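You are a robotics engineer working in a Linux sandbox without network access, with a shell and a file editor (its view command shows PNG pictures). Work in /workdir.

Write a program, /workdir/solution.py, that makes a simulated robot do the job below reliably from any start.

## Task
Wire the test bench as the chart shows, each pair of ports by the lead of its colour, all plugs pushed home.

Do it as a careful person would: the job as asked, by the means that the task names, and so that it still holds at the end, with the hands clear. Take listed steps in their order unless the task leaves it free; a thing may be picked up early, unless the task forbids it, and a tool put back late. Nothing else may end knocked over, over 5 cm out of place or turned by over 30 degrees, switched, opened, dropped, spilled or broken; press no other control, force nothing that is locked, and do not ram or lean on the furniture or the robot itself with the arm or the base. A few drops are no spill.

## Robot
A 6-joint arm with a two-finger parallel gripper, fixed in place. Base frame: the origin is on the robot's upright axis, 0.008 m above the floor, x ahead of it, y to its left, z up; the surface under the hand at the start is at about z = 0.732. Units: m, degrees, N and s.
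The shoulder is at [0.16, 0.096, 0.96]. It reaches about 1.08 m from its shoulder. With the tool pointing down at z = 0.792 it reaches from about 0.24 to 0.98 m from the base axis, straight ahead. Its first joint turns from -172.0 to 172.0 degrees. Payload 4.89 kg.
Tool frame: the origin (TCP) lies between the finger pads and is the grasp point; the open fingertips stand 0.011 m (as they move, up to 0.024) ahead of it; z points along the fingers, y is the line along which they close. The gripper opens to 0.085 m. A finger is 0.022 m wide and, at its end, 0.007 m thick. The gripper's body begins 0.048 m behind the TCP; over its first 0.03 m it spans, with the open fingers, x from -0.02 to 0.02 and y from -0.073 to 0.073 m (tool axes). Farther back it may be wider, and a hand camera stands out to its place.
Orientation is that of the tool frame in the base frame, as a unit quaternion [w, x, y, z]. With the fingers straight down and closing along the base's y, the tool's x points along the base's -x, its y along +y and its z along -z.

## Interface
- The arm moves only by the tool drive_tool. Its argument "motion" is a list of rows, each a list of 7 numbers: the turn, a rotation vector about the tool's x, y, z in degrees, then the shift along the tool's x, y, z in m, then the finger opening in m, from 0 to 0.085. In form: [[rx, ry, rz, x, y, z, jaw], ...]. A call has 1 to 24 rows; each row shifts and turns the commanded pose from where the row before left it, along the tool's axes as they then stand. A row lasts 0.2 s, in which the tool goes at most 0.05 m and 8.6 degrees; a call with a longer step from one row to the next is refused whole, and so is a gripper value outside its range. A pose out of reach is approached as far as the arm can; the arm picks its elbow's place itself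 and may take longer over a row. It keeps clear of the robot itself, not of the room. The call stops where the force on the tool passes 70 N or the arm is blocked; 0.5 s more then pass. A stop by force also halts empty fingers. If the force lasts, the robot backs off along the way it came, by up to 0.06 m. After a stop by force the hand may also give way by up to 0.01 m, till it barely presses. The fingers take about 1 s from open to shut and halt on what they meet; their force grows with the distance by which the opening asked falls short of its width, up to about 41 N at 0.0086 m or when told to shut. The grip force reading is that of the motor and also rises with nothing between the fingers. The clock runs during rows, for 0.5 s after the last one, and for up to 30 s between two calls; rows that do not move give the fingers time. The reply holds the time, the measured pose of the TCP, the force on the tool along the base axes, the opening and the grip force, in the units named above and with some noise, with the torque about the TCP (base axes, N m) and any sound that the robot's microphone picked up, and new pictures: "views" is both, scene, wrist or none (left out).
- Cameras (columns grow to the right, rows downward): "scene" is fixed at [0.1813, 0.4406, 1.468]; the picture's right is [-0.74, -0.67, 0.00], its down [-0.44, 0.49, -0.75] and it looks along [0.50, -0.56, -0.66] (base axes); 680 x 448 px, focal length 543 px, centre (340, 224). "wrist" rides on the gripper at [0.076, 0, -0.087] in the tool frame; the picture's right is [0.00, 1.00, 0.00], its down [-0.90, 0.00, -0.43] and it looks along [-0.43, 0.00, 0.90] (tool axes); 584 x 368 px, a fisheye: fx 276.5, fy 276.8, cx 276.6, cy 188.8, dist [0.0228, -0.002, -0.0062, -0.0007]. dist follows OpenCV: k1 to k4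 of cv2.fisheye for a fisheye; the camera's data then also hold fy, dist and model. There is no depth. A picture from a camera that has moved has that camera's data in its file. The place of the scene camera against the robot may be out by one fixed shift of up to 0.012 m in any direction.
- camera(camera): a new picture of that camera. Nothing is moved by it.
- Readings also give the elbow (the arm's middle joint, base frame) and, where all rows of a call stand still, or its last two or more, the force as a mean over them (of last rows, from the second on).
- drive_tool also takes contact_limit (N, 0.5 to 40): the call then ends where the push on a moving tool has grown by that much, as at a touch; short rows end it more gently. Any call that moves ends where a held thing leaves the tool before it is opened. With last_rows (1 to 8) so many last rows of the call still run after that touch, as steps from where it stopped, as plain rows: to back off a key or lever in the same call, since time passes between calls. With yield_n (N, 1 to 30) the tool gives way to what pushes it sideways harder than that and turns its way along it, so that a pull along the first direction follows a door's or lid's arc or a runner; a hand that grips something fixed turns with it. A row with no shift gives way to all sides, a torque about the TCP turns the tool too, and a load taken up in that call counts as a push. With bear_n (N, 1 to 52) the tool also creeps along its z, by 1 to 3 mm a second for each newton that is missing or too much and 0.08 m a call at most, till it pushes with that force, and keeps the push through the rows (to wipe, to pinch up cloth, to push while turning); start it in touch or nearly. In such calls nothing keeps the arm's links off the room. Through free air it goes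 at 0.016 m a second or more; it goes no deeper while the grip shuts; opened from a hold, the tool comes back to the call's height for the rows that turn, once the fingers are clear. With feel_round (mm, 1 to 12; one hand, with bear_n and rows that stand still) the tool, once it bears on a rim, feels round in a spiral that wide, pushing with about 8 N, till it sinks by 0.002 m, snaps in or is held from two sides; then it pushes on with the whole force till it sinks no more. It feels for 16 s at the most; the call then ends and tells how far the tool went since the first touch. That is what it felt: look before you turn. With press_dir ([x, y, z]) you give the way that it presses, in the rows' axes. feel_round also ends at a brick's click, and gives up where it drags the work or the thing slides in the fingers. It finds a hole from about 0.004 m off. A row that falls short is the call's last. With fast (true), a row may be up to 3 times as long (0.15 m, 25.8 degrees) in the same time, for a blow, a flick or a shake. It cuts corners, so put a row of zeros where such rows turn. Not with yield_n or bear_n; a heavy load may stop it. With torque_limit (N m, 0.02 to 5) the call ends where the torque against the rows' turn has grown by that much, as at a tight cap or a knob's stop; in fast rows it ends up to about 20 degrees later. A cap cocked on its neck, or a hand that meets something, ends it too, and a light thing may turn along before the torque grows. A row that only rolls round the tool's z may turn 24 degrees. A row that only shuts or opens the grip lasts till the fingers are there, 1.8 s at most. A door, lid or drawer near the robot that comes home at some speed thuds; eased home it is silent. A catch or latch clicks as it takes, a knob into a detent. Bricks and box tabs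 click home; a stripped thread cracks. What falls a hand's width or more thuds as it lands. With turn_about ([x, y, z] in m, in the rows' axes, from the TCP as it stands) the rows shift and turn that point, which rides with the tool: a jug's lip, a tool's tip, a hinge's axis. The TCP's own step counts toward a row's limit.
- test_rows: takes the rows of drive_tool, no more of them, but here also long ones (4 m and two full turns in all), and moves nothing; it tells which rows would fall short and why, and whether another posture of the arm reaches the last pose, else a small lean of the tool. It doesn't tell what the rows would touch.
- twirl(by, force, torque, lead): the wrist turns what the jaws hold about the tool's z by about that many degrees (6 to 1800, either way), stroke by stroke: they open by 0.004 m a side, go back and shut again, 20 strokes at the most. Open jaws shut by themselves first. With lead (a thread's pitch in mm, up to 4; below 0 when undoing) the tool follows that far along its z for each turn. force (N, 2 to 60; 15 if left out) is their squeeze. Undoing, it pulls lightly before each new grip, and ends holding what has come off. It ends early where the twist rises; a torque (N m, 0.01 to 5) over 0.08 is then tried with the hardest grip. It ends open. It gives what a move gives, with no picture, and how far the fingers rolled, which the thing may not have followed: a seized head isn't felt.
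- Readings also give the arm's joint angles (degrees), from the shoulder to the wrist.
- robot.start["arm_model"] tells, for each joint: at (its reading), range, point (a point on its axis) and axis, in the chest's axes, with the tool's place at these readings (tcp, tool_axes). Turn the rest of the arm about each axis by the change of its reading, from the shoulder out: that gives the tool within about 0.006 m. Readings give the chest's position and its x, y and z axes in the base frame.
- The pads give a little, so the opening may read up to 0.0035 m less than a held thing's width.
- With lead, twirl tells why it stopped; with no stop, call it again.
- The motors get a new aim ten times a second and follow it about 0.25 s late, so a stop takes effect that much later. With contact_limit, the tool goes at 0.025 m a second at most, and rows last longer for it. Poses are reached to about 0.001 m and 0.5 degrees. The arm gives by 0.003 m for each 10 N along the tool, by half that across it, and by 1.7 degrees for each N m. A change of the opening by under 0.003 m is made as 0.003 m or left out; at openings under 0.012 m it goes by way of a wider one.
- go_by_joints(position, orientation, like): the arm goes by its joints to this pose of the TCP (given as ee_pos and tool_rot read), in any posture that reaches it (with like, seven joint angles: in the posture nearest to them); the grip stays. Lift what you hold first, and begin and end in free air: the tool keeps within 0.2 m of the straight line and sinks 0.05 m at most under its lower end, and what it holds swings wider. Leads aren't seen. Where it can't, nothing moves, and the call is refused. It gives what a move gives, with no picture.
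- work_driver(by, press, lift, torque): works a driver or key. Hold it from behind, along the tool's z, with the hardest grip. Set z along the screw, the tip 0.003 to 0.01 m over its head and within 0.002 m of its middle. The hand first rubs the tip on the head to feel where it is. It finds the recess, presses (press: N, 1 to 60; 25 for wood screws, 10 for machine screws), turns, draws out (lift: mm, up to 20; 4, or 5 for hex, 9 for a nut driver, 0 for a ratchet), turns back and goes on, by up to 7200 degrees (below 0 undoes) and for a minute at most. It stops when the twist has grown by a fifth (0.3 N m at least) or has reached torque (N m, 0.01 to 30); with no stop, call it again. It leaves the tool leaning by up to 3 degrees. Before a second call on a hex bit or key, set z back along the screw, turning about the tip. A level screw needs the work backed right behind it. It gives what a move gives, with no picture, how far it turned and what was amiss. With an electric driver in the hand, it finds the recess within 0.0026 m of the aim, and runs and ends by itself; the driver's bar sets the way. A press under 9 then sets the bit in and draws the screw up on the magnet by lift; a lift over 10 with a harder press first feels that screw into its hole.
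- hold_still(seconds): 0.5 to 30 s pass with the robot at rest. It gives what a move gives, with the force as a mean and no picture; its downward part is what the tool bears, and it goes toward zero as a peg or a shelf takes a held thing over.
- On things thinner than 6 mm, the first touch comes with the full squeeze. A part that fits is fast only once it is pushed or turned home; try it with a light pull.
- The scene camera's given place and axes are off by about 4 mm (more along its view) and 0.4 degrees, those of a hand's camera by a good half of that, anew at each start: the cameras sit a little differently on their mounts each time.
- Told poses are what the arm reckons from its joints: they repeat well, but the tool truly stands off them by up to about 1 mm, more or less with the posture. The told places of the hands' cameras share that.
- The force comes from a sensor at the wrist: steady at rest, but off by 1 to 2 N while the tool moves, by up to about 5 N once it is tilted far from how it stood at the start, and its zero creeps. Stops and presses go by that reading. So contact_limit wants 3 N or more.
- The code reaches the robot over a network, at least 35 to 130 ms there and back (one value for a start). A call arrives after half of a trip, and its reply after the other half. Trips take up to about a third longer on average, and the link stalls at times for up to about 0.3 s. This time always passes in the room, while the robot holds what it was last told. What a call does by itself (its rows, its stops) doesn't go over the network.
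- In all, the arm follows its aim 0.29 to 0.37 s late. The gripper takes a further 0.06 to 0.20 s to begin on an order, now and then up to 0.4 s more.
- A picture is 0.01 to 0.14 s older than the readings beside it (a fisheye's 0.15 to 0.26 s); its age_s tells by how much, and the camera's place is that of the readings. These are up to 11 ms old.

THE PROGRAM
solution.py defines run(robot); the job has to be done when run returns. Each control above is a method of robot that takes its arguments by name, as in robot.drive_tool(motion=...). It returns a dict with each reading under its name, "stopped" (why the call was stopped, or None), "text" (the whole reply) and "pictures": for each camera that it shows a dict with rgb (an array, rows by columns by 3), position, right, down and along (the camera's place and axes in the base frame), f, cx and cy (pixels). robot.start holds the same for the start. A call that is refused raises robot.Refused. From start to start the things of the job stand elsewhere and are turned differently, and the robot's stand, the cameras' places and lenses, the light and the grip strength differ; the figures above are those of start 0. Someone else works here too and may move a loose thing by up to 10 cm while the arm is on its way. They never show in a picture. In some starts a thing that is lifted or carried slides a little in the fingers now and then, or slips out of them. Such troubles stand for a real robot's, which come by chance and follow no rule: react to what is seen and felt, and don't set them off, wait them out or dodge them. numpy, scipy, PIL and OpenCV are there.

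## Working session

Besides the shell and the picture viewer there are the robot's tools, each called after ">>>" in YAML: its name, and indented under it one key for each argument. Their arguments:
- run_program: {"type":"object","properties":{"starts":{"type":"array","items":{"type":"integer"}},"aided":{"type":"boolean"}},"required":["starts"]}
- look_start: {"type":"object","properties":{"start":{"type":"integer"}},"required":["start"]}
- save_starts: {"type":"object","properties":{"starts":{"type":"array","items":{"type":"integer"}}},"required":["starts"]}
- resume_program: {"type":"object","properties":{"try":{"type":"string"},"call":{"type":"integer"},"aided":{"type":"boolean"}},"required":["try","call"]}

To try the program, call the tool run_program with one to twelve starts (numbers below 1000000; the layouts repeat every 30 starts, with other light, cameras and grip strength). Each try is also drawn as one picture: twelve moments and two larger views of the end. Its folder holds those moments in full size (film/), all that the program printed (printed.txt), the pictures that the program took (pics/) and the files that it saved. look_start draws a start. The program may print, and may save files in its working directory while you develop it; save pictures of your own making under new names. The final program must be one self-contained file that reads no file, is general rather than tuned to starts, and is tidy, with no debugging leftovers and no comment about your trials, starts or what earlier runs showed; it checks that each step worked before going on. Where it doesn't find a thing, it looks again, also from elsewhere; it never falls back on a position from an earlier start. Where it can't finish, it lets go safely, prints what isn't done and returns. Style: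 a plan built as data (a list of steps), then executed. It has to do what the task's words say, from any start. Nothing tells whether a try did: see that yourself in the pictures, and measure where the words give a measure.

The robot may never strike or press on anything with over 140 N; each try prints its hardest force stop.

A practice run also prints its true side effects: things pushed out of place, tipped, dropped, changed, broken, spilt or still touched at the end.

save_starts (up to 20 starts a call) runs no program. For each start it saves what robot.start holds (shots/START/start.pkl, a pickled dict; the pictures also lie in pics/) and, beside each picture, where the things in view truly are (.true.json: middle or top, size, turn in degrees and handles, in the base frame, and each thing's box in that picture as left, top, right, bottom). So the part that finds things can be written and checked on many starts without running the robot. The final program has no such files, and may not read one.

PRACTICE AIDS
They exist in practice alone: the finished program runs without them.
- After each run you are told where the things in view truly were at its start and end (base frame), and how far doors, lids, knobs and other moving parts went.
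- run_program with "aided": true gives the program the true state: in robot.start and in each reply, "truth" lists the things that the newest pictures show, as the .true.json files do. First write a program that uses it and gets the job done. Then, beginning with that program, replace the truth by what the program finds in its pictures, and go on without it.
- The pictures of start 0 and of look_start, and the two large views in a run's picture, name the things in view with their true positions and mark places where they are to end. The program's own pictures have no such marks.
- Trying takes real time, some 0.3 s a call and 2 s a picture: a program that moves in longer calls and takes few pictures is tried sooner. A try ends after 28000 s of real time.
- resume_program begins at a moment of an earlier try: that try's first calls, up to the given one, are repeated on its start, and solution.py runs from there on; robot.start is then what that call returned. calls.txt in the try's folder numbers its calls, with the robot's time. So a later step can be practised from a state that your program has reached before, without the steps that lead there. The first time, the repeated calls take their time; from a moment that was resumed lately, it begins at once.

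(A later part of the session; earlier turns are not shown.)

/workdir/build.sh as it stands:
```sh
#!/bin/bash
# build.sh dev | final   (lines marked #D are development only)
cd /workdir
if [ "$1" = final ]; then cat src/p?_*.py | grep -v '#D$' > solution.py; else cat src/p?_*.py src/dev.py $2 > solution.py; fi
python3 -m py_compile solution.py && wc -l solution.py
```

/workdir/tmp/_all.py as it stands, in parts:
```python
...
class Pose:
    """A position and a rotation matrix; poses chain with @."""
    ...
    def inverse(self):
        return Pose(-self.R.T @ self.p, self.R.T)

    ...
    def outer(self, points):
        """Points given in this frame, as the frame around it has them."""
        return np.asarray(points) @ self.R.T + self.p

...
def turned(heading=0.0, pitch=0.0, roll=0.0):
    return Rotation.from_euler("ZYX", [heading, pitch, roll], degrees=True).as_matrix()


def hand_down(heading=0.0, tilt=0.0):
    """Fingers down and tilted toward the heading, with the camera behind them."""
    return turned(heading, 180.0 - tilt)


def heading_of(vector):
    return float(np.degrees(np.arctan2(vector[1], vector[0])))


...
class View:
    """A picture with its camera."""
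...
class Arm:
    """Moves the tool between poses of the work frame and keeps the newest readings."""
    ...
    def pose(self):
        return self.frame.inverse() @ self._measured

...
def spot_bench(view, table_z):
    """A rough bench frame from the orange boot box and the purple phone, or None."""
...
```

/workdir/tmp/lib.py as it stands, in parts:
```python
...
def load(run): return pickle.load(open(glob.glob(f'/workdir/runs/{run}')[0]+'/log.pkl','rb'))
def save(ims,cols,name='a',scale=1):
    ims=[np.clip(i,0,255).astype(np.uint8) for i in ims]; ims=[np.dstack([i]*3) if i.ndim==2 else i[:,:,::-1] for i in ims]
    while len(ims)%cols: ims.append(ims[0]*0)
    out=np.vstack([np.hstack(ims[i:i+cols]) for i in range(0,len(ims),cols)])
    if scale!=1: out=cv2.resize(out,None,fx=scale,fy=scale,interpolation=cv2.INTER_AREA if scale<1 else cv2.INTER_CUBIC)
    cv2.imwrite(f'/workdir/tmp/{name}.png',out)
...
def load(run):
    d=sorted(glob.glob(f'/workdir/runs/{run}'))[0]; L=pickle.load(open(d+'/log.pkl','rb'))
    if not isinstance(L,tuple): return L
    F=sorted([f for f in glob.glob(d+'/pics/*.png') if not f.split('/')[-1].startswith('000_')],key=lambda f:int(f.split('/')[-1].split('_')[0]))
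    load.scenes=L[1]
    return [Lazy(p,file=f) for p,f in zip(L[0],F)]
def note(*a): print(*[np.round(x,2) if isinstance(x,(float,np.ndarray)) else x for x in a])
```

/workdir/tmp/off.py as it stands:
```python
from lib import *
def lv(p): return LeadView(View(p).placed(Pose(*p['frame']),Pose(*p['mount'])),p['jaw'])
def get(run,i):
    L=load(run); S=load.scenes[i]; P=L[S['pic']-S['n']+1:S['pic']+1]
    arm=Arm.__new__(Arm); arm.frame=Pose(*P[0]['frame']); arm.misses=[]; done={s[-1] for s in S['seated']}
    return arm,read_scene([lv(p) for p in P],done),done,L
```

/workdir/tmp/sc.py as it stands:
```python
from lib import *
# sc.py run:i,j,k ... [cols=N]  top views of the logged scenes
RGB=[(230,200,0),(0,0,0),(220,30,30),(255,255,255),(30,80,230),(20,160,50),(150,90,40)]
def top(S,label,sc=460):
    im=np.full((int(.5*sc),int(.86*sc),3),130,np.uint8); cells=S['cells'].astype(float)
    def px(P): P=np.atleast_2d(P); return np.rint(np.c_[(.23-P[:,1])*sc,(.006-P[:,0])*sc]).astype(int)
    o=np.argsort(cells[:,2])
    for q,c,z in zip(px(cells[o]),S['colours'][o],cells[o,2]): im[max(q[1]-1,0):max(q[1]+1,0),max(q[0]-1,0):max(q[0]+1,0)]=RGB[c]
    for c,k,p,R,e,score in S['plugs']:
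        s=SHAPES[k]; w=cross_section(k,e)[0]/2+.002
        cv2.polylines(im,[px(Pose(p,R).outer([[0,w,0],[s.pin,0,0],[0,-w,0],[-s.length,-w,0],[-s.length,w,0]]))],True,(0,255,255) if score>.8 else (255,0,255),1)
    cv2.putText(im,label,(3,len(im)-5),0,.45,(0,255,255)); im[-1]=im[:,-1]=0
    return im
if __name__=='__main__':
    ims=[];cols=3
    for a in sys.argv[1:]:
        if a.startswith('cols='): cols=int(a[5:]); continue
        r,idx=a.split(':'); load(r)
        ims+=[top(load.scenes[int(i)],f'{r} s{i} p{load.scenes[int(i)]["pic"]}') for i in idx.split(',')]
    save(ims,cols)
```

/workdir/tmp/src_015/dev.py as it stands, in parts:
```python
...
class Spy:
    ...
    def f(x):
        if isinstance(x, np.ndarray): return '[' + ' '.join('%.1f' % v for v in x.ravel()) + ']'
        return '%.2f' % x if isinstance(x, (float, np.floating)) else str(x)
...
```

View /workdir/tmp/a.png

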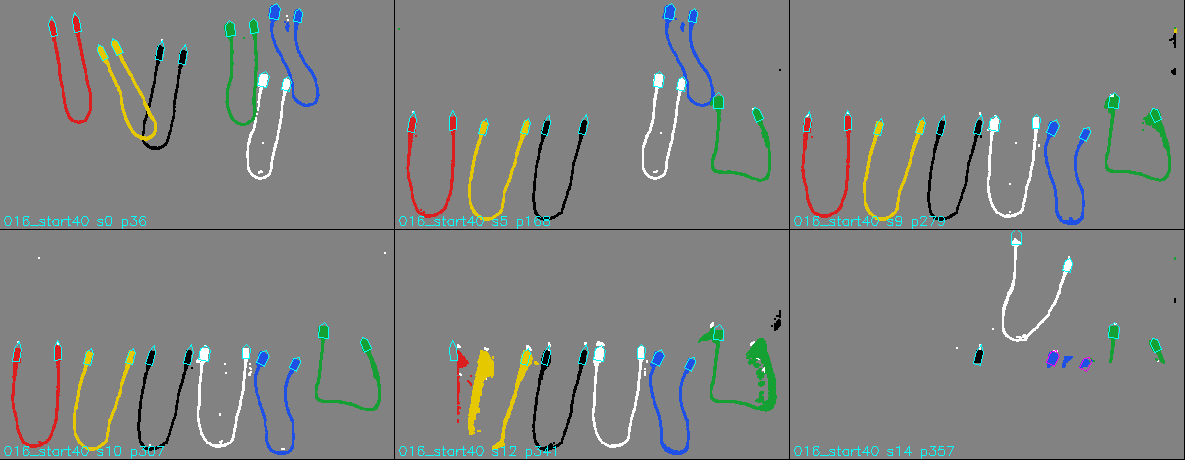

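```bash
cd /workdir; grep -h SHORT runs/016_start40/notes.txt | awk 'NR%7==1' | cut -c1-130 | head -14; echo; grep -h SHORT runs/01[356]_start{4,8,24,37,41,44,46,47,48,49}/notes.txt 2>/dev/null| awk 'NR%2==1'| cut -c1-130; python3 - <<'E'
import pickle,glob
s=pickle.load(open(sorted(glob.glob('/workdir/shots/*/start.pkl'))[0],'rb')); print(s['arm_model']); print(len(glob.glob('/workdir/shots/*')))
E
cat tmp/ik.py
```

```text
c36 p34 SHORT [-358.5 -517.1 150.9] [-370.0 -525.5 150.0] [-111.7, 30.3, 0.0, 87.8, 118.0, 89.8, -58.4]
c239 p169 SHORT [-363.5 -523.7 121.4] [-371.0 -517.5 119.8] [-112.4, 32.5, 0.0, 89.1, 121.4, 89.9, 36.0]
c311 p222 SHORT [-357.8 -516.2 150.6] [-370.0 -525.5 150.0] [-111.5, 30.2, 0.0, 88.1, 118.6, 90.1, -58.5]
c395 p280 SHORT [-372.0 -483.1 115.3] [-474.1 -364.4 79.9] [-111.0, 28.8, 0.0, 96.4, 125.4, 90.2, -0.3]
c451 p333 SHORT [-358.2 -517.4 149.8] [-370.0 -525.5 150.0] [-111.8, 30.4, 0.0, 87.7, 118.0, 89.8, -58.2]
c620 p415 SHORT [-370.8 -520.6 101.6] [-360.5 -520.3 169.7] [-112.8, 33.0, 0.0, 91.6, 124.7, 90.0, 40.5]
c693 p470 SHORT [-372.9 -519.2 92.2] [-362.4 -519.4 169.8] [-112.9, 33.5, 0.0, 92.6, 126.2, 89.9, 40.9]
c766 p525 SHORT [-372.0 -518.8 98.0] [-360.3 -518.5 171.7] [-112.6, 33.3, 0.0, 91.8, 124.6, 90.3, 40.0]
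c831 p580 SHORT [-367.2 -521.5 111.6] [-372.7 -517.6 110.2] [-112.5, 32.6, 0.0, 90.7, 123.5, 90.1, 35.0]
c903 p635 SHORT [-366.7 -520.5 111.2] [-372.4 -516.6 109.4] [-112.5, 32.5, 0.0, 90.8, 123.5, 89.8, 35.5]
c968 p690 SHORT [-370.5 -479.2 118.3] [-469.4 -357.4 79.9] [-110.8, 28.3, 0.0, 96.7, 125.2, 89.9, 14.3]

c91 p61 SHORT [-436.1 -119.7 55.8] [-436.2 -118.0 19.5] [-42.3, -7.5, 0.0, 159.2, 151.7, 90.2, 52.5]
c132 p87 SHORT [-444.7 -118.8 73.3] [-444.8 -118.7 26.2] [-43.6, -15.3, 0.0, 159.1, 143.8, 90.0, 21.7]
c49 p36 SHORT [-440.6 -117.1 58.6] [-441.2 -118.0 16.7] [-16.4, -7.3, 0.0, 159.2, 151.9, 90.0, 54.4]
c91 p62 SHORT [-446.7 -117.6 71.1] [-446.7 -117.6 26.2] [-17.3, -12.8, 0.0, 159.0, 146.1, 89.9, 26.5]
c216 p136 SHORT [-449.6 150.4 56.3] [-451.2 150.0 17.9] [-10.6, -7.3, 0.0, 159.1, 151.7, 89.9, 56.7]
c259 p161 SHORT [-457.9 -118.0 55.9] [-461.2 -118.0 19.3] [-12.3, -11.7, 0.0, 159.1, 147.8, 90.0, -91.9]
c174 p111 SHORT [-423.2 -118.5 60.7] [-421.2 -118.0 48.9] [-6.4, -12.7, 0.0, 159.3, 146.8, 89.9, -93.0]
c248 p163 SHORT [-425.6 -117.4 62.8] [-424.1 -118.0 51.4] [-6.3, -13.7, 0.0, 159.3, 145.6, 89.9, -64.2]
c333 p214 SHORT [-411.9 -250.7 69.0] [-409.0 -252.0 52.7] [-36.8, -16.2, 0.0, 159.0, 142.6, 89.8, -95.0]
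c409 p266 SHORT [-409.9 -252.5 66.5] [-408.9 -252.0 55.2] [-36.4, -14.8, 0.0, 159.0, 144.3, 90.2, 15.5]
c219 p136 SHORT [-443.7 15.5 55.6] [-446.2 16.0 18.6] [-5.1, -11.7, 0.0, 159.0, 147.2, 89.8, 76.8]
c174 p112 SHORT [-415.9 -116.4 68.0] [-415.8 -116.3 26.2] [-28.4, -16.4, 0.0, 159.1, 142.9, 89.9, 48.9]
c216 p138 SHORT [-417.1 -118.8 69.4] [-417.1 -118.8 26.2] [-29.1, -17.1, 0.0, 159.0, 142.2, 89.9, 20.0]
c332 p214 SHORT [-454.6 -252.4 54.9] [-456.2 -252.0 20.4] [-59.0, -10.4, 0.0, 159.0, 148.5, 90.0, 22.7]
c259 p161 SHORT [-448.9 15.4 53.5] [-449.1 16.0 22.8] [-50.6, -3.9, 0.0, 159.5, 155.5, 89.8, 74.3]
{'at': [-46.12, 1.41, 0.0, 87.69, 89.18, 90.19, -46.13], 'range': [[-170.0, 170.0], [-95.0, 112.0], [0.0, 0.0], [2.0, 164.0], [-66.0, 273.0], [-170.0, 170.0], [-175.0, 175.0]], 'point': [[0.06, 0.0, 0.0], [0.1595, 0.0956, 0.0], [0.1595, 0.0956, 0.0], [0.0723, -0.0027, 0.4249], [0.3439, -0.2852, 0.4311], [0.4355, -0.1972, 0.4311], [0.5047, -0.2696, 0.3312]], 'axis': [[0.0, 0.0, 1.0], [0.7208, 0.6931, 0.0], [0.0, 0.0, 0.0], [0.7208, 0.6931, 0.0], [-0.7208, -0.6931, 0.0], [-0.6931, 0.7208, -0.0016], [-0.0014, -0.0035, -1.0]], 'slides': [False, False, False, False, False, False, False], 'tcp': [0.5045, -0.2701, 0.1892], 'tool_axes': [[-1.0, -0.0002, 0.0014], [-0.0002, 1.0, -0.0035], [-0.0014, -0.0035, -1.0]]}
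30
from lib import *
M=pickle.load(open('/workdir/shots/0/start.pkl','rb'))['arm_model']
J=[0,1,3,4,5,6]
def fk(q):
    T=Pose()
    for j,a in zip(J,q):
        R=Rotation.from_rotvec(np.array(M['axis'][j])*(a-M['at'][j]),degrees=True).as_matrix(); p=np.array(M['point'][j])
        T=T@Pose(p-R@p,R)
    return (T@Pose(M['tcp'],np.array(M['tool_axes']).T)).shifted([0,0,.96])
def ik(T,q0):
    f=lambda q:np.r_[(fk(q).p-T.p)*1000,Rotation.from_matrix(fk(q).R.T@T.R).as_rotvec(degrees=True)*3]
    r=least_squares(f,q0); return r.x,np.abs(r.fun).max()
def P(p):
    w,x,y,z=p['tool_rot']; return Pose(p['ee_pos'],Rotation.from_quat([x,y,z,w]).as_matrix())
if __name__=='__main__':
  for run,idx in (('010_start20',range(243,250)),('010_start15',range(167,173)),('010_start15',range(198,202)),('010_start24',range(211,217))):
    L=load(run) if run!='010_start15' else None
    if L is None: continue
    for i in idx:
        T=P(L[i]); q0=[heading_of(T.p)-15,1,88,89,90,0]; q,e=ik(T,q0); B=Pose(*L[i]['frame']).inverse()@T
        print(run,i,L[i]['tag'],(B.p*1000).round(),'hd %.0f tilt %.0f'%(heading_of(-B.R[:,0]),np.degrees(np.arccos(-B.R[2,2]))),q.round(),round(e,2))
```

View /workdir/runs/016_start40/film.png

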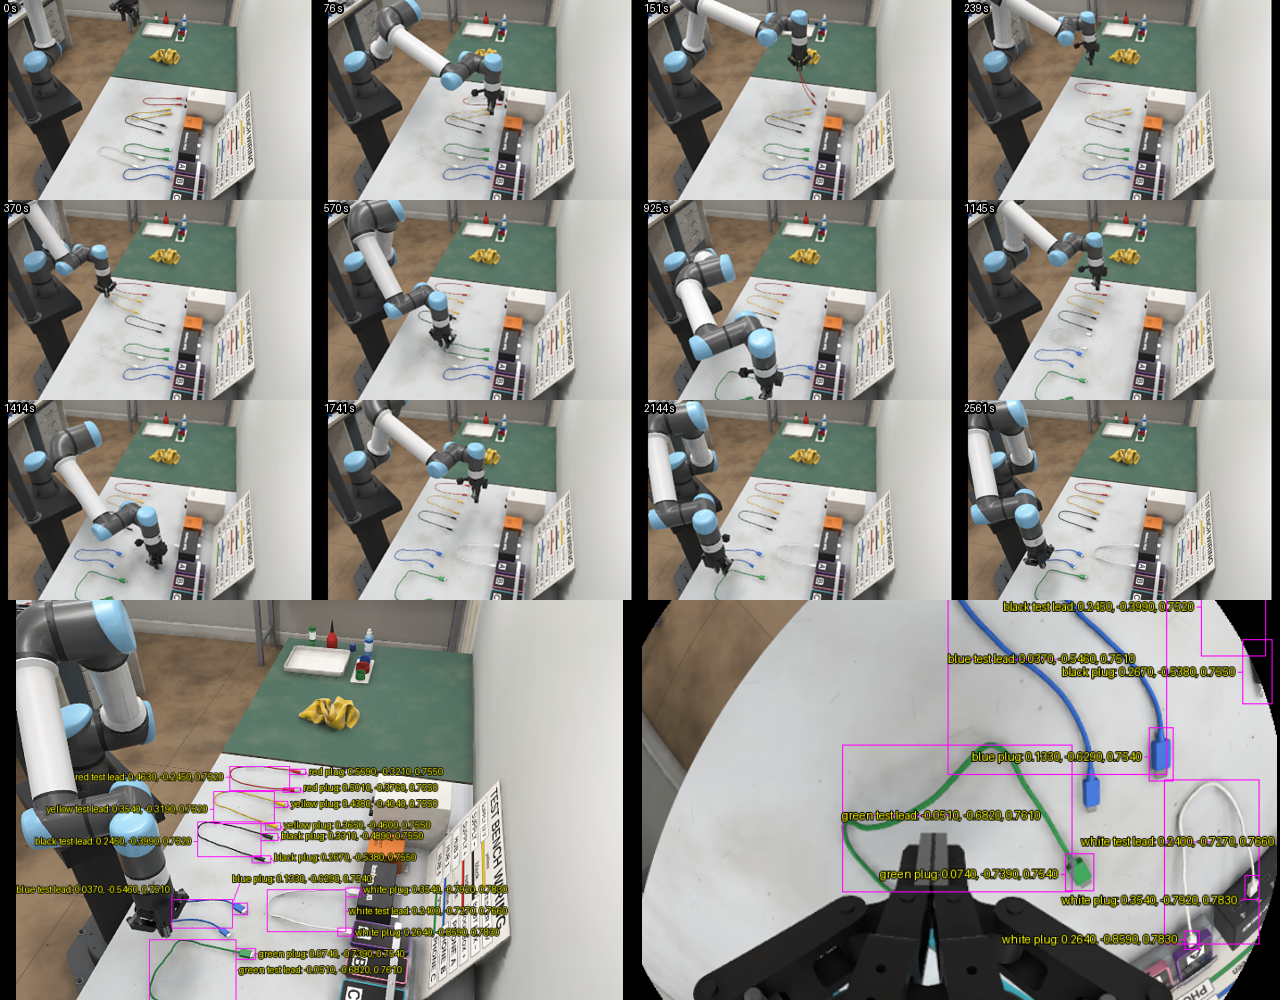

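```bash
cd /workdir; cat > src/exp4.py <<'E'

def _run(robot):
    arm = Arm(robot)
    def rows_to(path):
        out = []; start = arm.aim
        for goal in path:
            leg = start.inverse() @ goal; start = goal
            out.append([*map(float, Rotation.from_matrix(leg.R).as_rotvec(degrees=True)), *map(float, leg.p), 0.0])
        return out
    note('cam', np.array(robot.start['pictures']['scene']['position']) * 100)
    for r, z in ((0.45, 0.8), (0.6, 0.8), (0.6, 1.02), (0.78, 0.8)):
        for sign in (-1, 1):
            angles = sign * np.arange(30, 150, 5)
            path = [Pose([0.06, 0, z], turned(a)) @ Pose([r, 0, 0], hand_down()) for a in angles]
            t = time.time(); rep = robot.test_rows(motion=rows_to(path))
            note(r, z, sign, time.time() - t, {k: str(v)[:420] for k, v in rep.items()})
E
./build.sh dev src/exp4.py; cd tmp; python3 - <<'E'
from lib import *
for i in range(30):
    s=pickle.load(open(f'/workdir/shots/{i}/start.pkl','rb')); f=spot_bench(View(s['pictures']['scene']),.74)
    def sw(y):
        w=f.outer([-.46,y,0])-[.06,0,0]; return round(heading_of(w)-np.degrees(np.arcsin(.134/np.hypot(*w[:2]))))
    print(i,np.round(s['pictures']['scene']['position'][:2],2),sw(-.56),sw(.2),end=' | ' if i%3<2 else '\n')
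E
```

```text
1560 solution.py
0 [0.18 0.44] -75 38 | 1 [ 0.37 -0.7 ] -65 35 | 2 [ 0.82 -0.17] -21 80
3 [ 0.24 -0.72] -70 38 | 4 [ 0.06 -0.78] -91 25 | 5 [ 0.66 -0.99] -86 -6
6 [ 0.61 -0.72] -57 38 | 7 [0.3  0.43] -64 -8 | 8 [0.16 0.7 ] -67 49
9 [ 0.64 -0.83] -80 17 | 10 [ 0.63 -0.48] -35 63 | 11 [ 0.12 -0.73] -83 37
12 [0.35 0.41] -61 35 | 13 [ 0.96 -0.58] -48 46 | 14 [0.06 0.77] -19 74
15 [ 0.45 -1.25] -84 11 | 16 [ 0.74 -0.46] -75 48 | 17 [ 0.84 -0.78] -72 35
18 [ 0.78 -0.61] -74 40 | 19 [ 0.63 -0.93] -91 -8 | 20 [ 0.7  -0.69] -77 26
21 [ 0.61 -0.93] -77 14 | 22 [-0.39  0.59] -13 97 | 23 [ 0.83 -0.7 ] -60 32
24 [0.28 0.55] -87 23 | 25 [0.51 0.59] -78 27 | 26 [ 0.26 -0.9 ] -87 20
27 [0.5  0.52] -82 18 | 28 [0.24 0.61] -78 51 | 29 [0.26 0.59] -63 51
```

>>> resume_program:
  try: "016_start40"
  call: 1
  aided: true

```text
start 40: the program ran to its end; ended at 23 s after 0 calls; force stops 0; side effects: none; picture: runs/017_start40/film.png
truly, at the start (base frame, m): red test lead middle [0.521, -0.464, 0.752]; red plug middle [0.632, -0.532, 0.755], turned -133.0 degrees; red plug middle [0.596, -0.57, 0.755], turned -133.0 degrees; yellow test lead middle [0.396, -0.505, 0.753]; yellow plug middle [0.513, -0.551, 0.755], turned -118.0 degrees; yellow plug middle [0.495, -0.58, 0.755], turned -118.0 degrees; black test lead middle [0.334, -0.527, 0.752]; black plug middle [0.413, -0.63, 0.755], turned -153.0 degrees; black plug middle [0.367, -0.653, 0.755], turned -154.0 degrees; green test lead middle [0.225, -0.679, 0.751]; green plug middle [0.32, -0.759, 0.754], turned -137.0 degrees; green plug middle [0.281, -0.794, 0.753], turned -137.0 degrees; white test lead middle [0.118, -0.614, 0.752]; white plug middle [0.196, -0.714, 0.754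], turned -154.0 degrees; white plug middle [0.149, -0.736, 0.753], turned -154.0 degrees; blue test lead middle [0.154, -0.776, 0.751]
truly, at the end (base frame, m): red test lead middle [0.521, -0.464, 0.752]; red plug middle [0.632, -0.532, 0.755], turned -133.0 degrees; red plug middle [0.596, -0.57, 0.755], turned -133.0 degrees; yellow test lead middle [0.396, -0.505, 0.753]; yellow plug middle [0.513, -0.551, 0.755], turned -118.0 degrees; yellow plug middle [0.495, -0.58, 0.755], turned -118.0 degrees; black test lead middle [0.334, -0.527, 0.752]; black plug middle [0.413, -0.63, 0.755], turned -153.0 degrees; black plug middle [0.367, -0.653, 0.755], turned -154.0 degrees; green test lead middle [0.225, -0.679, 0.751]; green plug middle [0.32, -0.759, 0.754], turned -137.0 degrees; green plug middle [0.281, -0.794, 0.753], turned -137.0 degrees; white test lead middle [0.118, -0.614, 0.752]; white plug middle [0.196, -0.714, 0.754], turned -154.0 degrees; white plug middle [0.149, -0.736, 0.753], turned -154.0 degrees; blue test lead middle [0.154, -0.776, 0.751]
Traceback (most recent call last):
  File "solution.py", line 1539, in run
    _run(Spy(robot))
    ~~~~^^^^^^^^^^^^
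  File "solution.py", line 1554, in _run
    note('cam', np.array(robot.start['pictures']['scene']['position']) * 100)
                         ~~~~~~~~~~~~~~~~~~~~~~~^^^^^^^^^
KeyError: 'scene'
```

```bash
cd /workdir; cat runs/017_*/notes.txt | cut -c1-700
```

```text
c0 p-1 CRASH Traceback (most recent call last):
  File "solution.py", line 1539, in run
    _run(Spy(robot))
    ~~~~^^^^^^^^^^^^
  File "solution.py", line 1554, in _run
    note('cam', np.array(robot.start['pictures']['scene']['position']) * 100)
                         ~~~~~~~~~~~~~~~~~~~~~~~^^^^^^^^^
KeyError: 'scene'

c0 p-1 END real 0 s sim 22.80
```

```bash
cd /workdir; sed -i "/note('cam'/d" src/exp4.py; ./build.sh dev src/exp4.py
```

```text
1559 solution.py
```

>>> resume_program:
  try: "016_start40"
  call: 1
  aided: true

```text
start 40: the program ran to its end; ended at 23 s after 8 calls; force stops 0; side effects: none; picture: runs/018_start40/film.png
truly, at the start (base frame, m): red test lead middle [0.521, -0.464, 0.752]; red plug middle [0.632, -0.532, 0.755], turned -133.0 degrees; red plug middle [0.596, -0.57, 0.755], turned -133.0 degrees; yellow test lead middle [0.396, -0.505, 0.753]; yellow plug middle [0.513, -0.551, 0.755], turned -118.0 degrees; yellow plug middle [0.495, -0.58, 0.755], turned -118.0 degrees; black test lead middle [0.334, -0.527, 0.752]; black plug middle [0.413, -0.63, 0.755], turned -153.0 degrees; black plug middle [0.367, -0.653, 0.755], turned -154.0 degrees; green test lead middle [0.225, -0.679, 0.751]; green plug middle [0.32, -0.759, 0.754], turned -137.0 degrees; green plug middle [0.281, -0.794, 0.753], turned -137.0 degrees; white test lead middle [0.118, -0.614, 0.752]; white plug middle [0.196, -0.714, 0.754], turned -154.0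 degrees; white plug middle [0.149, -0.736, 0.753], turned -154.0 degrees; blue test lead middle [0.154, -0.776, 0.751]
truly, at the end (base frame, m): red test lead middle [0.521, -0.464, 0.752]; red plug middle [0.632, -0.532, 0.755], turned -133.0 degrees; red plug middle [0.596, -0.57, 0.755], turned -133.0 degrees; yellow test lead middle [0.396, -0.505, 0.753]; yellow plug middle [0.513, -0.551, 0.755], turned -118.0 degrees; yellow plug middle [0.495, -0.58, 0.755], turned -118.0 degrees; black test lead middle [0.334, -0.527, 0.752]; black plug middle [0.413, -0.63, 0.755], turned -153.0 degrees; black plug middle [0.367, -0.653, 0.755], turned -154.0 degrees; green test lead middle [0.225, -0.679, 0.751]; green plug middle [0.32, -0.759, 0.754], turned -137.0 degrees; green plug middle [0.281, -0.794, 0.753], turned -137.0 degrees; white test lead middle [0.118, -0.614, 0.752]; white plug middle [0.196, -0.714, 0.754], turned -154.0 degrees; white plug middle [0.149, -0.736, 0.753], turned -154.0 degrees; blue test lead middle [0.154, -0.776, 0.751]
```

```bash
cd /workdir; cat runs/018_*/notes.txt | cut -c1-800
```

```text
c1 p-1 0.45 0.80 -1 1.85 {'stopped': 'None', 'text': "would fall short: row 15, 16, 17, 18, 19, 20, 21, 22, 23, 24 (row 15: the arm would meet the robot's body; short by 0.023 m and 3.0 degrees; no clear posture reaches the last pose from here)", 'would fall short': "row 15, 16, 17, 18, 19, 20, 21, 22, 23, 24 (row 15: the arm would meet the robot's body; short by 0.023 m and 3.0 degrees; no clear posture reaches the last pose from here)", 'truth': "[{'name': 'red test lead', 'centre': [0.521, -0.464, 0.752], 'corners': [[0.474, -0.394, 0.751], [0.452, -0.417, 0.751], [0.575, -0.551, 0.755], [0.611, -0.513, 0.755]], 'top_z': 0.755}, {'name':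 'red plug', 'centre': [0.632, -0.532, 0.755], 'size': [0.011, 0.011, 0.043], 'yaw': -133.0, 'tilt': 90, 'foot_top_z': [0.749, 0.76]}, {'name': 'red plu
c2 p-1 0.45 0.80 1 0.16 {'stopped': 'None', 'text': "would fall short: row 24 (row 24: the arm would meet the robot's body; short by 0.012 m and 2.0 degrees; no clear posture reaches the last pose from here; it does with the tool turned by [-15.0, -3.0, 0.0] degrees about the base axes)", 'would fall short': "row 24 (row 24: the arm would meet the robot's body; short by 0.012 m and 2.0 degrees; no clear posture reaches the last pose from here; it does with the tool turned by [-15.0, -3.0, 0.0] degrees about the base axes)", 'truth': "[{'name': 'red test lead', 'centre': [0.521, -0.464, 0.752], 'corners': [[0.474, -0.394, 0.751], [0.452, -0.417, 0.751], [0.575, -0.551, 0.755], [0.611, -0.513, 0.755]], 'top_z': 0.755}, {'name': 'red plug', 'centre': [0.632, -0.532, 0.755], 'size': [0.011, 0.
c3 p-1 0.60 0.80 -1 0.35 {'stopped': 'None', 'text': "would fall short: row 15, 16, 17, 18, 19, 20, 21, 22, 23, 24 (row 15: the arm would meet the robot's body; short by 0.016 m and 2.0 degrees; no clear posture reaches the last pose from here)", 'would fall short': "row 15, 16, 17, 18, 19, 20, 21, 22, 23, 24 (row 15: the arm would meet the robot's body; short by 0.016 m and 2.0 degrees; no clear posture reaches the last pose from here)", 'truth': "[{'name': 'red test lead', 'centre': [0.521, -0.464, 0.752], 'corners': [[0.474, -0.394, 0.751], [0.452, -0.417, 0.751], [0.575, -0.551, 0.755], [0.611, -0.513, 0.755]], 'top_z': 0.755}, {'name': 'red plug', 'centre': [0.632, -0.532, 0.755], 'size': [0.011, 0.011, 0.043], 'yaw': -133.0, 'tilt': 90, 'foot_top_z': [0.749, 0.76]}, {'name': 'red plu
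c4 p-1 0.60 0.80 1 0.20 {'stopped': 'None', 'text': "would fall short: row 23, 24 (row 23: the arm would meet the robot's body; short by 0.022 m and 2.0 degrees; no clear posture reaches the last pose from here; it does with the tool turned by [-25.0, 17.0, 0.0] degrees about the base axes)", 'would fall short': "row 23, 24 (row 23: the arm would meet the robot's body; short by 0.022 m and 2.0 degrees; no clear posture reaches the last pose from here; it does with the tool turned by [-25.0, 17.0, 0.0] degrees about the base axes)", 'truth': "[{'name': 'red test lead', 'centre': [0.521, -0.464, 0.752], 'corners': [[0.474, -0.394, 0.751], [0.452, -0.417, 0.751], [0.575, -0.551, 0.755], [0.611, -0.513, 0.755]], 'top_z': 0.755}, {'name': 'red plug', 'centre': [0.632, -0.532, 0.755], 'size': [0
c5 p-1 0.60 1.02 -1 0.35 {'stopped': 'None', 'text': "would fall short: row 15, 16, 17, 18, 19, 20, 21, 22, 23, 24 (row 15: the arm would meet the robot's body; short by 0.021 m and 2.0 degrees; another posture of the arm reaches the last pose)", 'would fall short': "row 15, 16, 17, 18, 19, 20, 21, 22, 23, 24 (row 15: the arm would meet the robot's body; short by 0.021 m and 2.0 degrees; another posture of the arm reaches the last pose)", 'truth': "[{'name': 'red test lead', 'centre': [0.521, -0.464, 0.752], 'corners': [[0.474, -0.394, 0.751], [0.452, -0.417, 0.751], [0.575, -0.551, 0.755], [0.611, -0.513, 0.755]], 'top_z': 0.755}, {'name': 'red plug', 'centre': [0.632, -0.532, 0.755], 'size': [0.011, 0.011, 0.043], 'yaw': -133.0, 'tilt': 90, 'foot_top_z': [0.749, 0.76]}, {'name': 'red plu
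c6 p-1 0.60 1.02 1 0.19 {'stopped': 'None', 'text': "would fall short: row 23, 24 (row 23: the arm would meet the robot's body; short by 0.011 m and 1.0 degrees; no clear posture reaches the last pose from here; it does with the tool turned by [12.0, -9.0, 0.0] degrees about the base axes)", 'would fall short': "row 23, 24 (row 23: the arm would meet the robot's body; short by 0.011 m and 1.0 degrees; no clear posture reaches the last pose from here; it does with the tool turned by [12.0, -9.0, 0.0] degrees about the base axes)", 'truth': "[{'name': 'red test lead', 'centre': [0.521, -0.464, 0.752], 'corners': [[0.474, -0.394, 0.751], [0.452, -0.417, 0.751], [0.575, -0.551, 0.755], [0.611, -0.513, 0.755]], 'top_z': 0.755}, {'name': 'red plug', 'centre': [0.632, -0.532, 0.755], 'size': [0.0
c7 p-1 0.78 0.80 -1 0.22 {'stopped': 'None', 'text': "would fall short: row 20, 21, 22, 23, 24 (row 20: the arm would meet the robot's body; short by 0.057 m and 4.0 degrees; no clear posture reaches the last pose from here; it does with the tool turned by [25.0, 17.0, 0.0] degrees about the base axes)", 'would fall short': "row 20, 21, 22, 23, 24 (row 20: the arm would meet the robot's body; short by 0.057 m and 4.0 degrees; no clear posture reaches the last pose from here; it does with the tool turned by [25.0, 17.0, 0.0] degrees about the base axes)", 'truth': "[{'name': 'red test lead', 'centre': [0.521, -0.464, 0.752], 'corners': [[0.474, -0.394, 0.751], [0.452, -0.417, 0.751], [0.575, -0.551, 0.755], [0.611, -0.513, 0.755]], 'top_z': 0.755}, {'name': 'red plug', 'centre': [0.632, -0.
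c8 p-1 0.78 0.80 1 0.22 {'stopped': 'None', 'text': "would fall short: row 22, 23, 24 (row 22: the arm would meet the robot's body; short by 0.017 m and 1.0 degrees; no clear posture reaches the last pose from here)", 'would fall short': "row 22, 23, 24 (row 22: the arm would meet the robot's body; short by 0.017 m and 1.0 degrees; no clear posture reaches the last pose from here)", 'truth': "[{'name': 'red test lead', 'centre': [0.521, -0.464, 0.752], 'corners': [[0.474, -0.394, 0.751], [0.452, -0.417, 0.751], [0.575, -0.551, 0.755], [0.611, -0.513, 0.755]], 'top_z': 0.755}, {'name': 'red plug', 'centre': [0.632, -0.532, 0.755], 'size': [0.011, 0.011, 0.043], 'yaw': -133.0, 'tilt': 90, 'foot_top_z': [0.749, 0.76]}, {'name': 'red plug', 'centre': [0.596, -0.57, 0.755], 'size': [0.011, 0.01
c8 p-1 END real 4 s sim 22.80
```

```bash
cd /workdir; grep -h -B3 "SNAG stopped" runs/016_*/notes.txt | cut -c1-200; grep -B3 "width 0.00" runs/016_start46/notes.txt | cut -c1-120; cd tmp; python3 sc.py 016_start47:0,6,7,8 016_start46:10,17; cp a.png b.png; cat > w1.py <<'E'
from off import *
L=load('016_start47'); ims=[]
S=load.scenes[7]; P=L[S['pic']-S['n']+1:S['pic']+1]
V=sorted([lv(p) for p in P],key=lambda v:np.linalg.norm(v.view.pose.p[:2]-[-.2,-.38]))[:6:2]
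for v in V:
    ims+=[v.view.rgb[:270],np.dstack([v.maps['white'].astype(float)*255]*2+[v.streaked*255])[:270]]
save(ims,2); a=cv2.imread('a.png'); b=cv2.imread('b.png'); cv2.imwrite('a.png',np.vstack([b[:,:a.shape[1]],a]))
E
python3 w1.py
```

```text
c296 p191 PARK white 1.58 34 to -65 -320
c301 p192 down True [0.3 0.7 -0.1] [-1.1 -1.1 1.8]
c302 p192 width 3.60
c303 p192 SNAG stopped in row 1: the force on the tool changed by as much as was asked; the commanded pose now lies on the row's line, as far along as the tool got 3.60
--
c332 p217 PARK white 1.58 34 to -65 -320
c337 p218 down True [-0.1 0.1 -0.1] [-1.5 -0.5 1.7]
c338 p218 width 3.60
c339 p218 SNAG stopped in row 1: the force on the tool changed by as much as was asked; the commanded pose now lies on the row's line, as far along as the tool got 3.60
--
c609 p281 PARK red 1.81 38 to -65 -66
c614 p282 down True [0.2 0.1 0.0] [0.7 -0.0 0.8]
c615 p282 width 3.20
c616 p282 SNAG stopped in row 1: the force on the tool changed by as much as was asked; the commanded pose now lies on the row's line, as far along as the tool got 3.20
c636 p342 scene 17 views 4 t 1727
c636 p342 PARK blue 0.98 6 to -65 -160
c641 p343 down True [-0.6 0.5 0.0] [-0.4 -1.0 0.9]
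c642 p343 width 0.00
```

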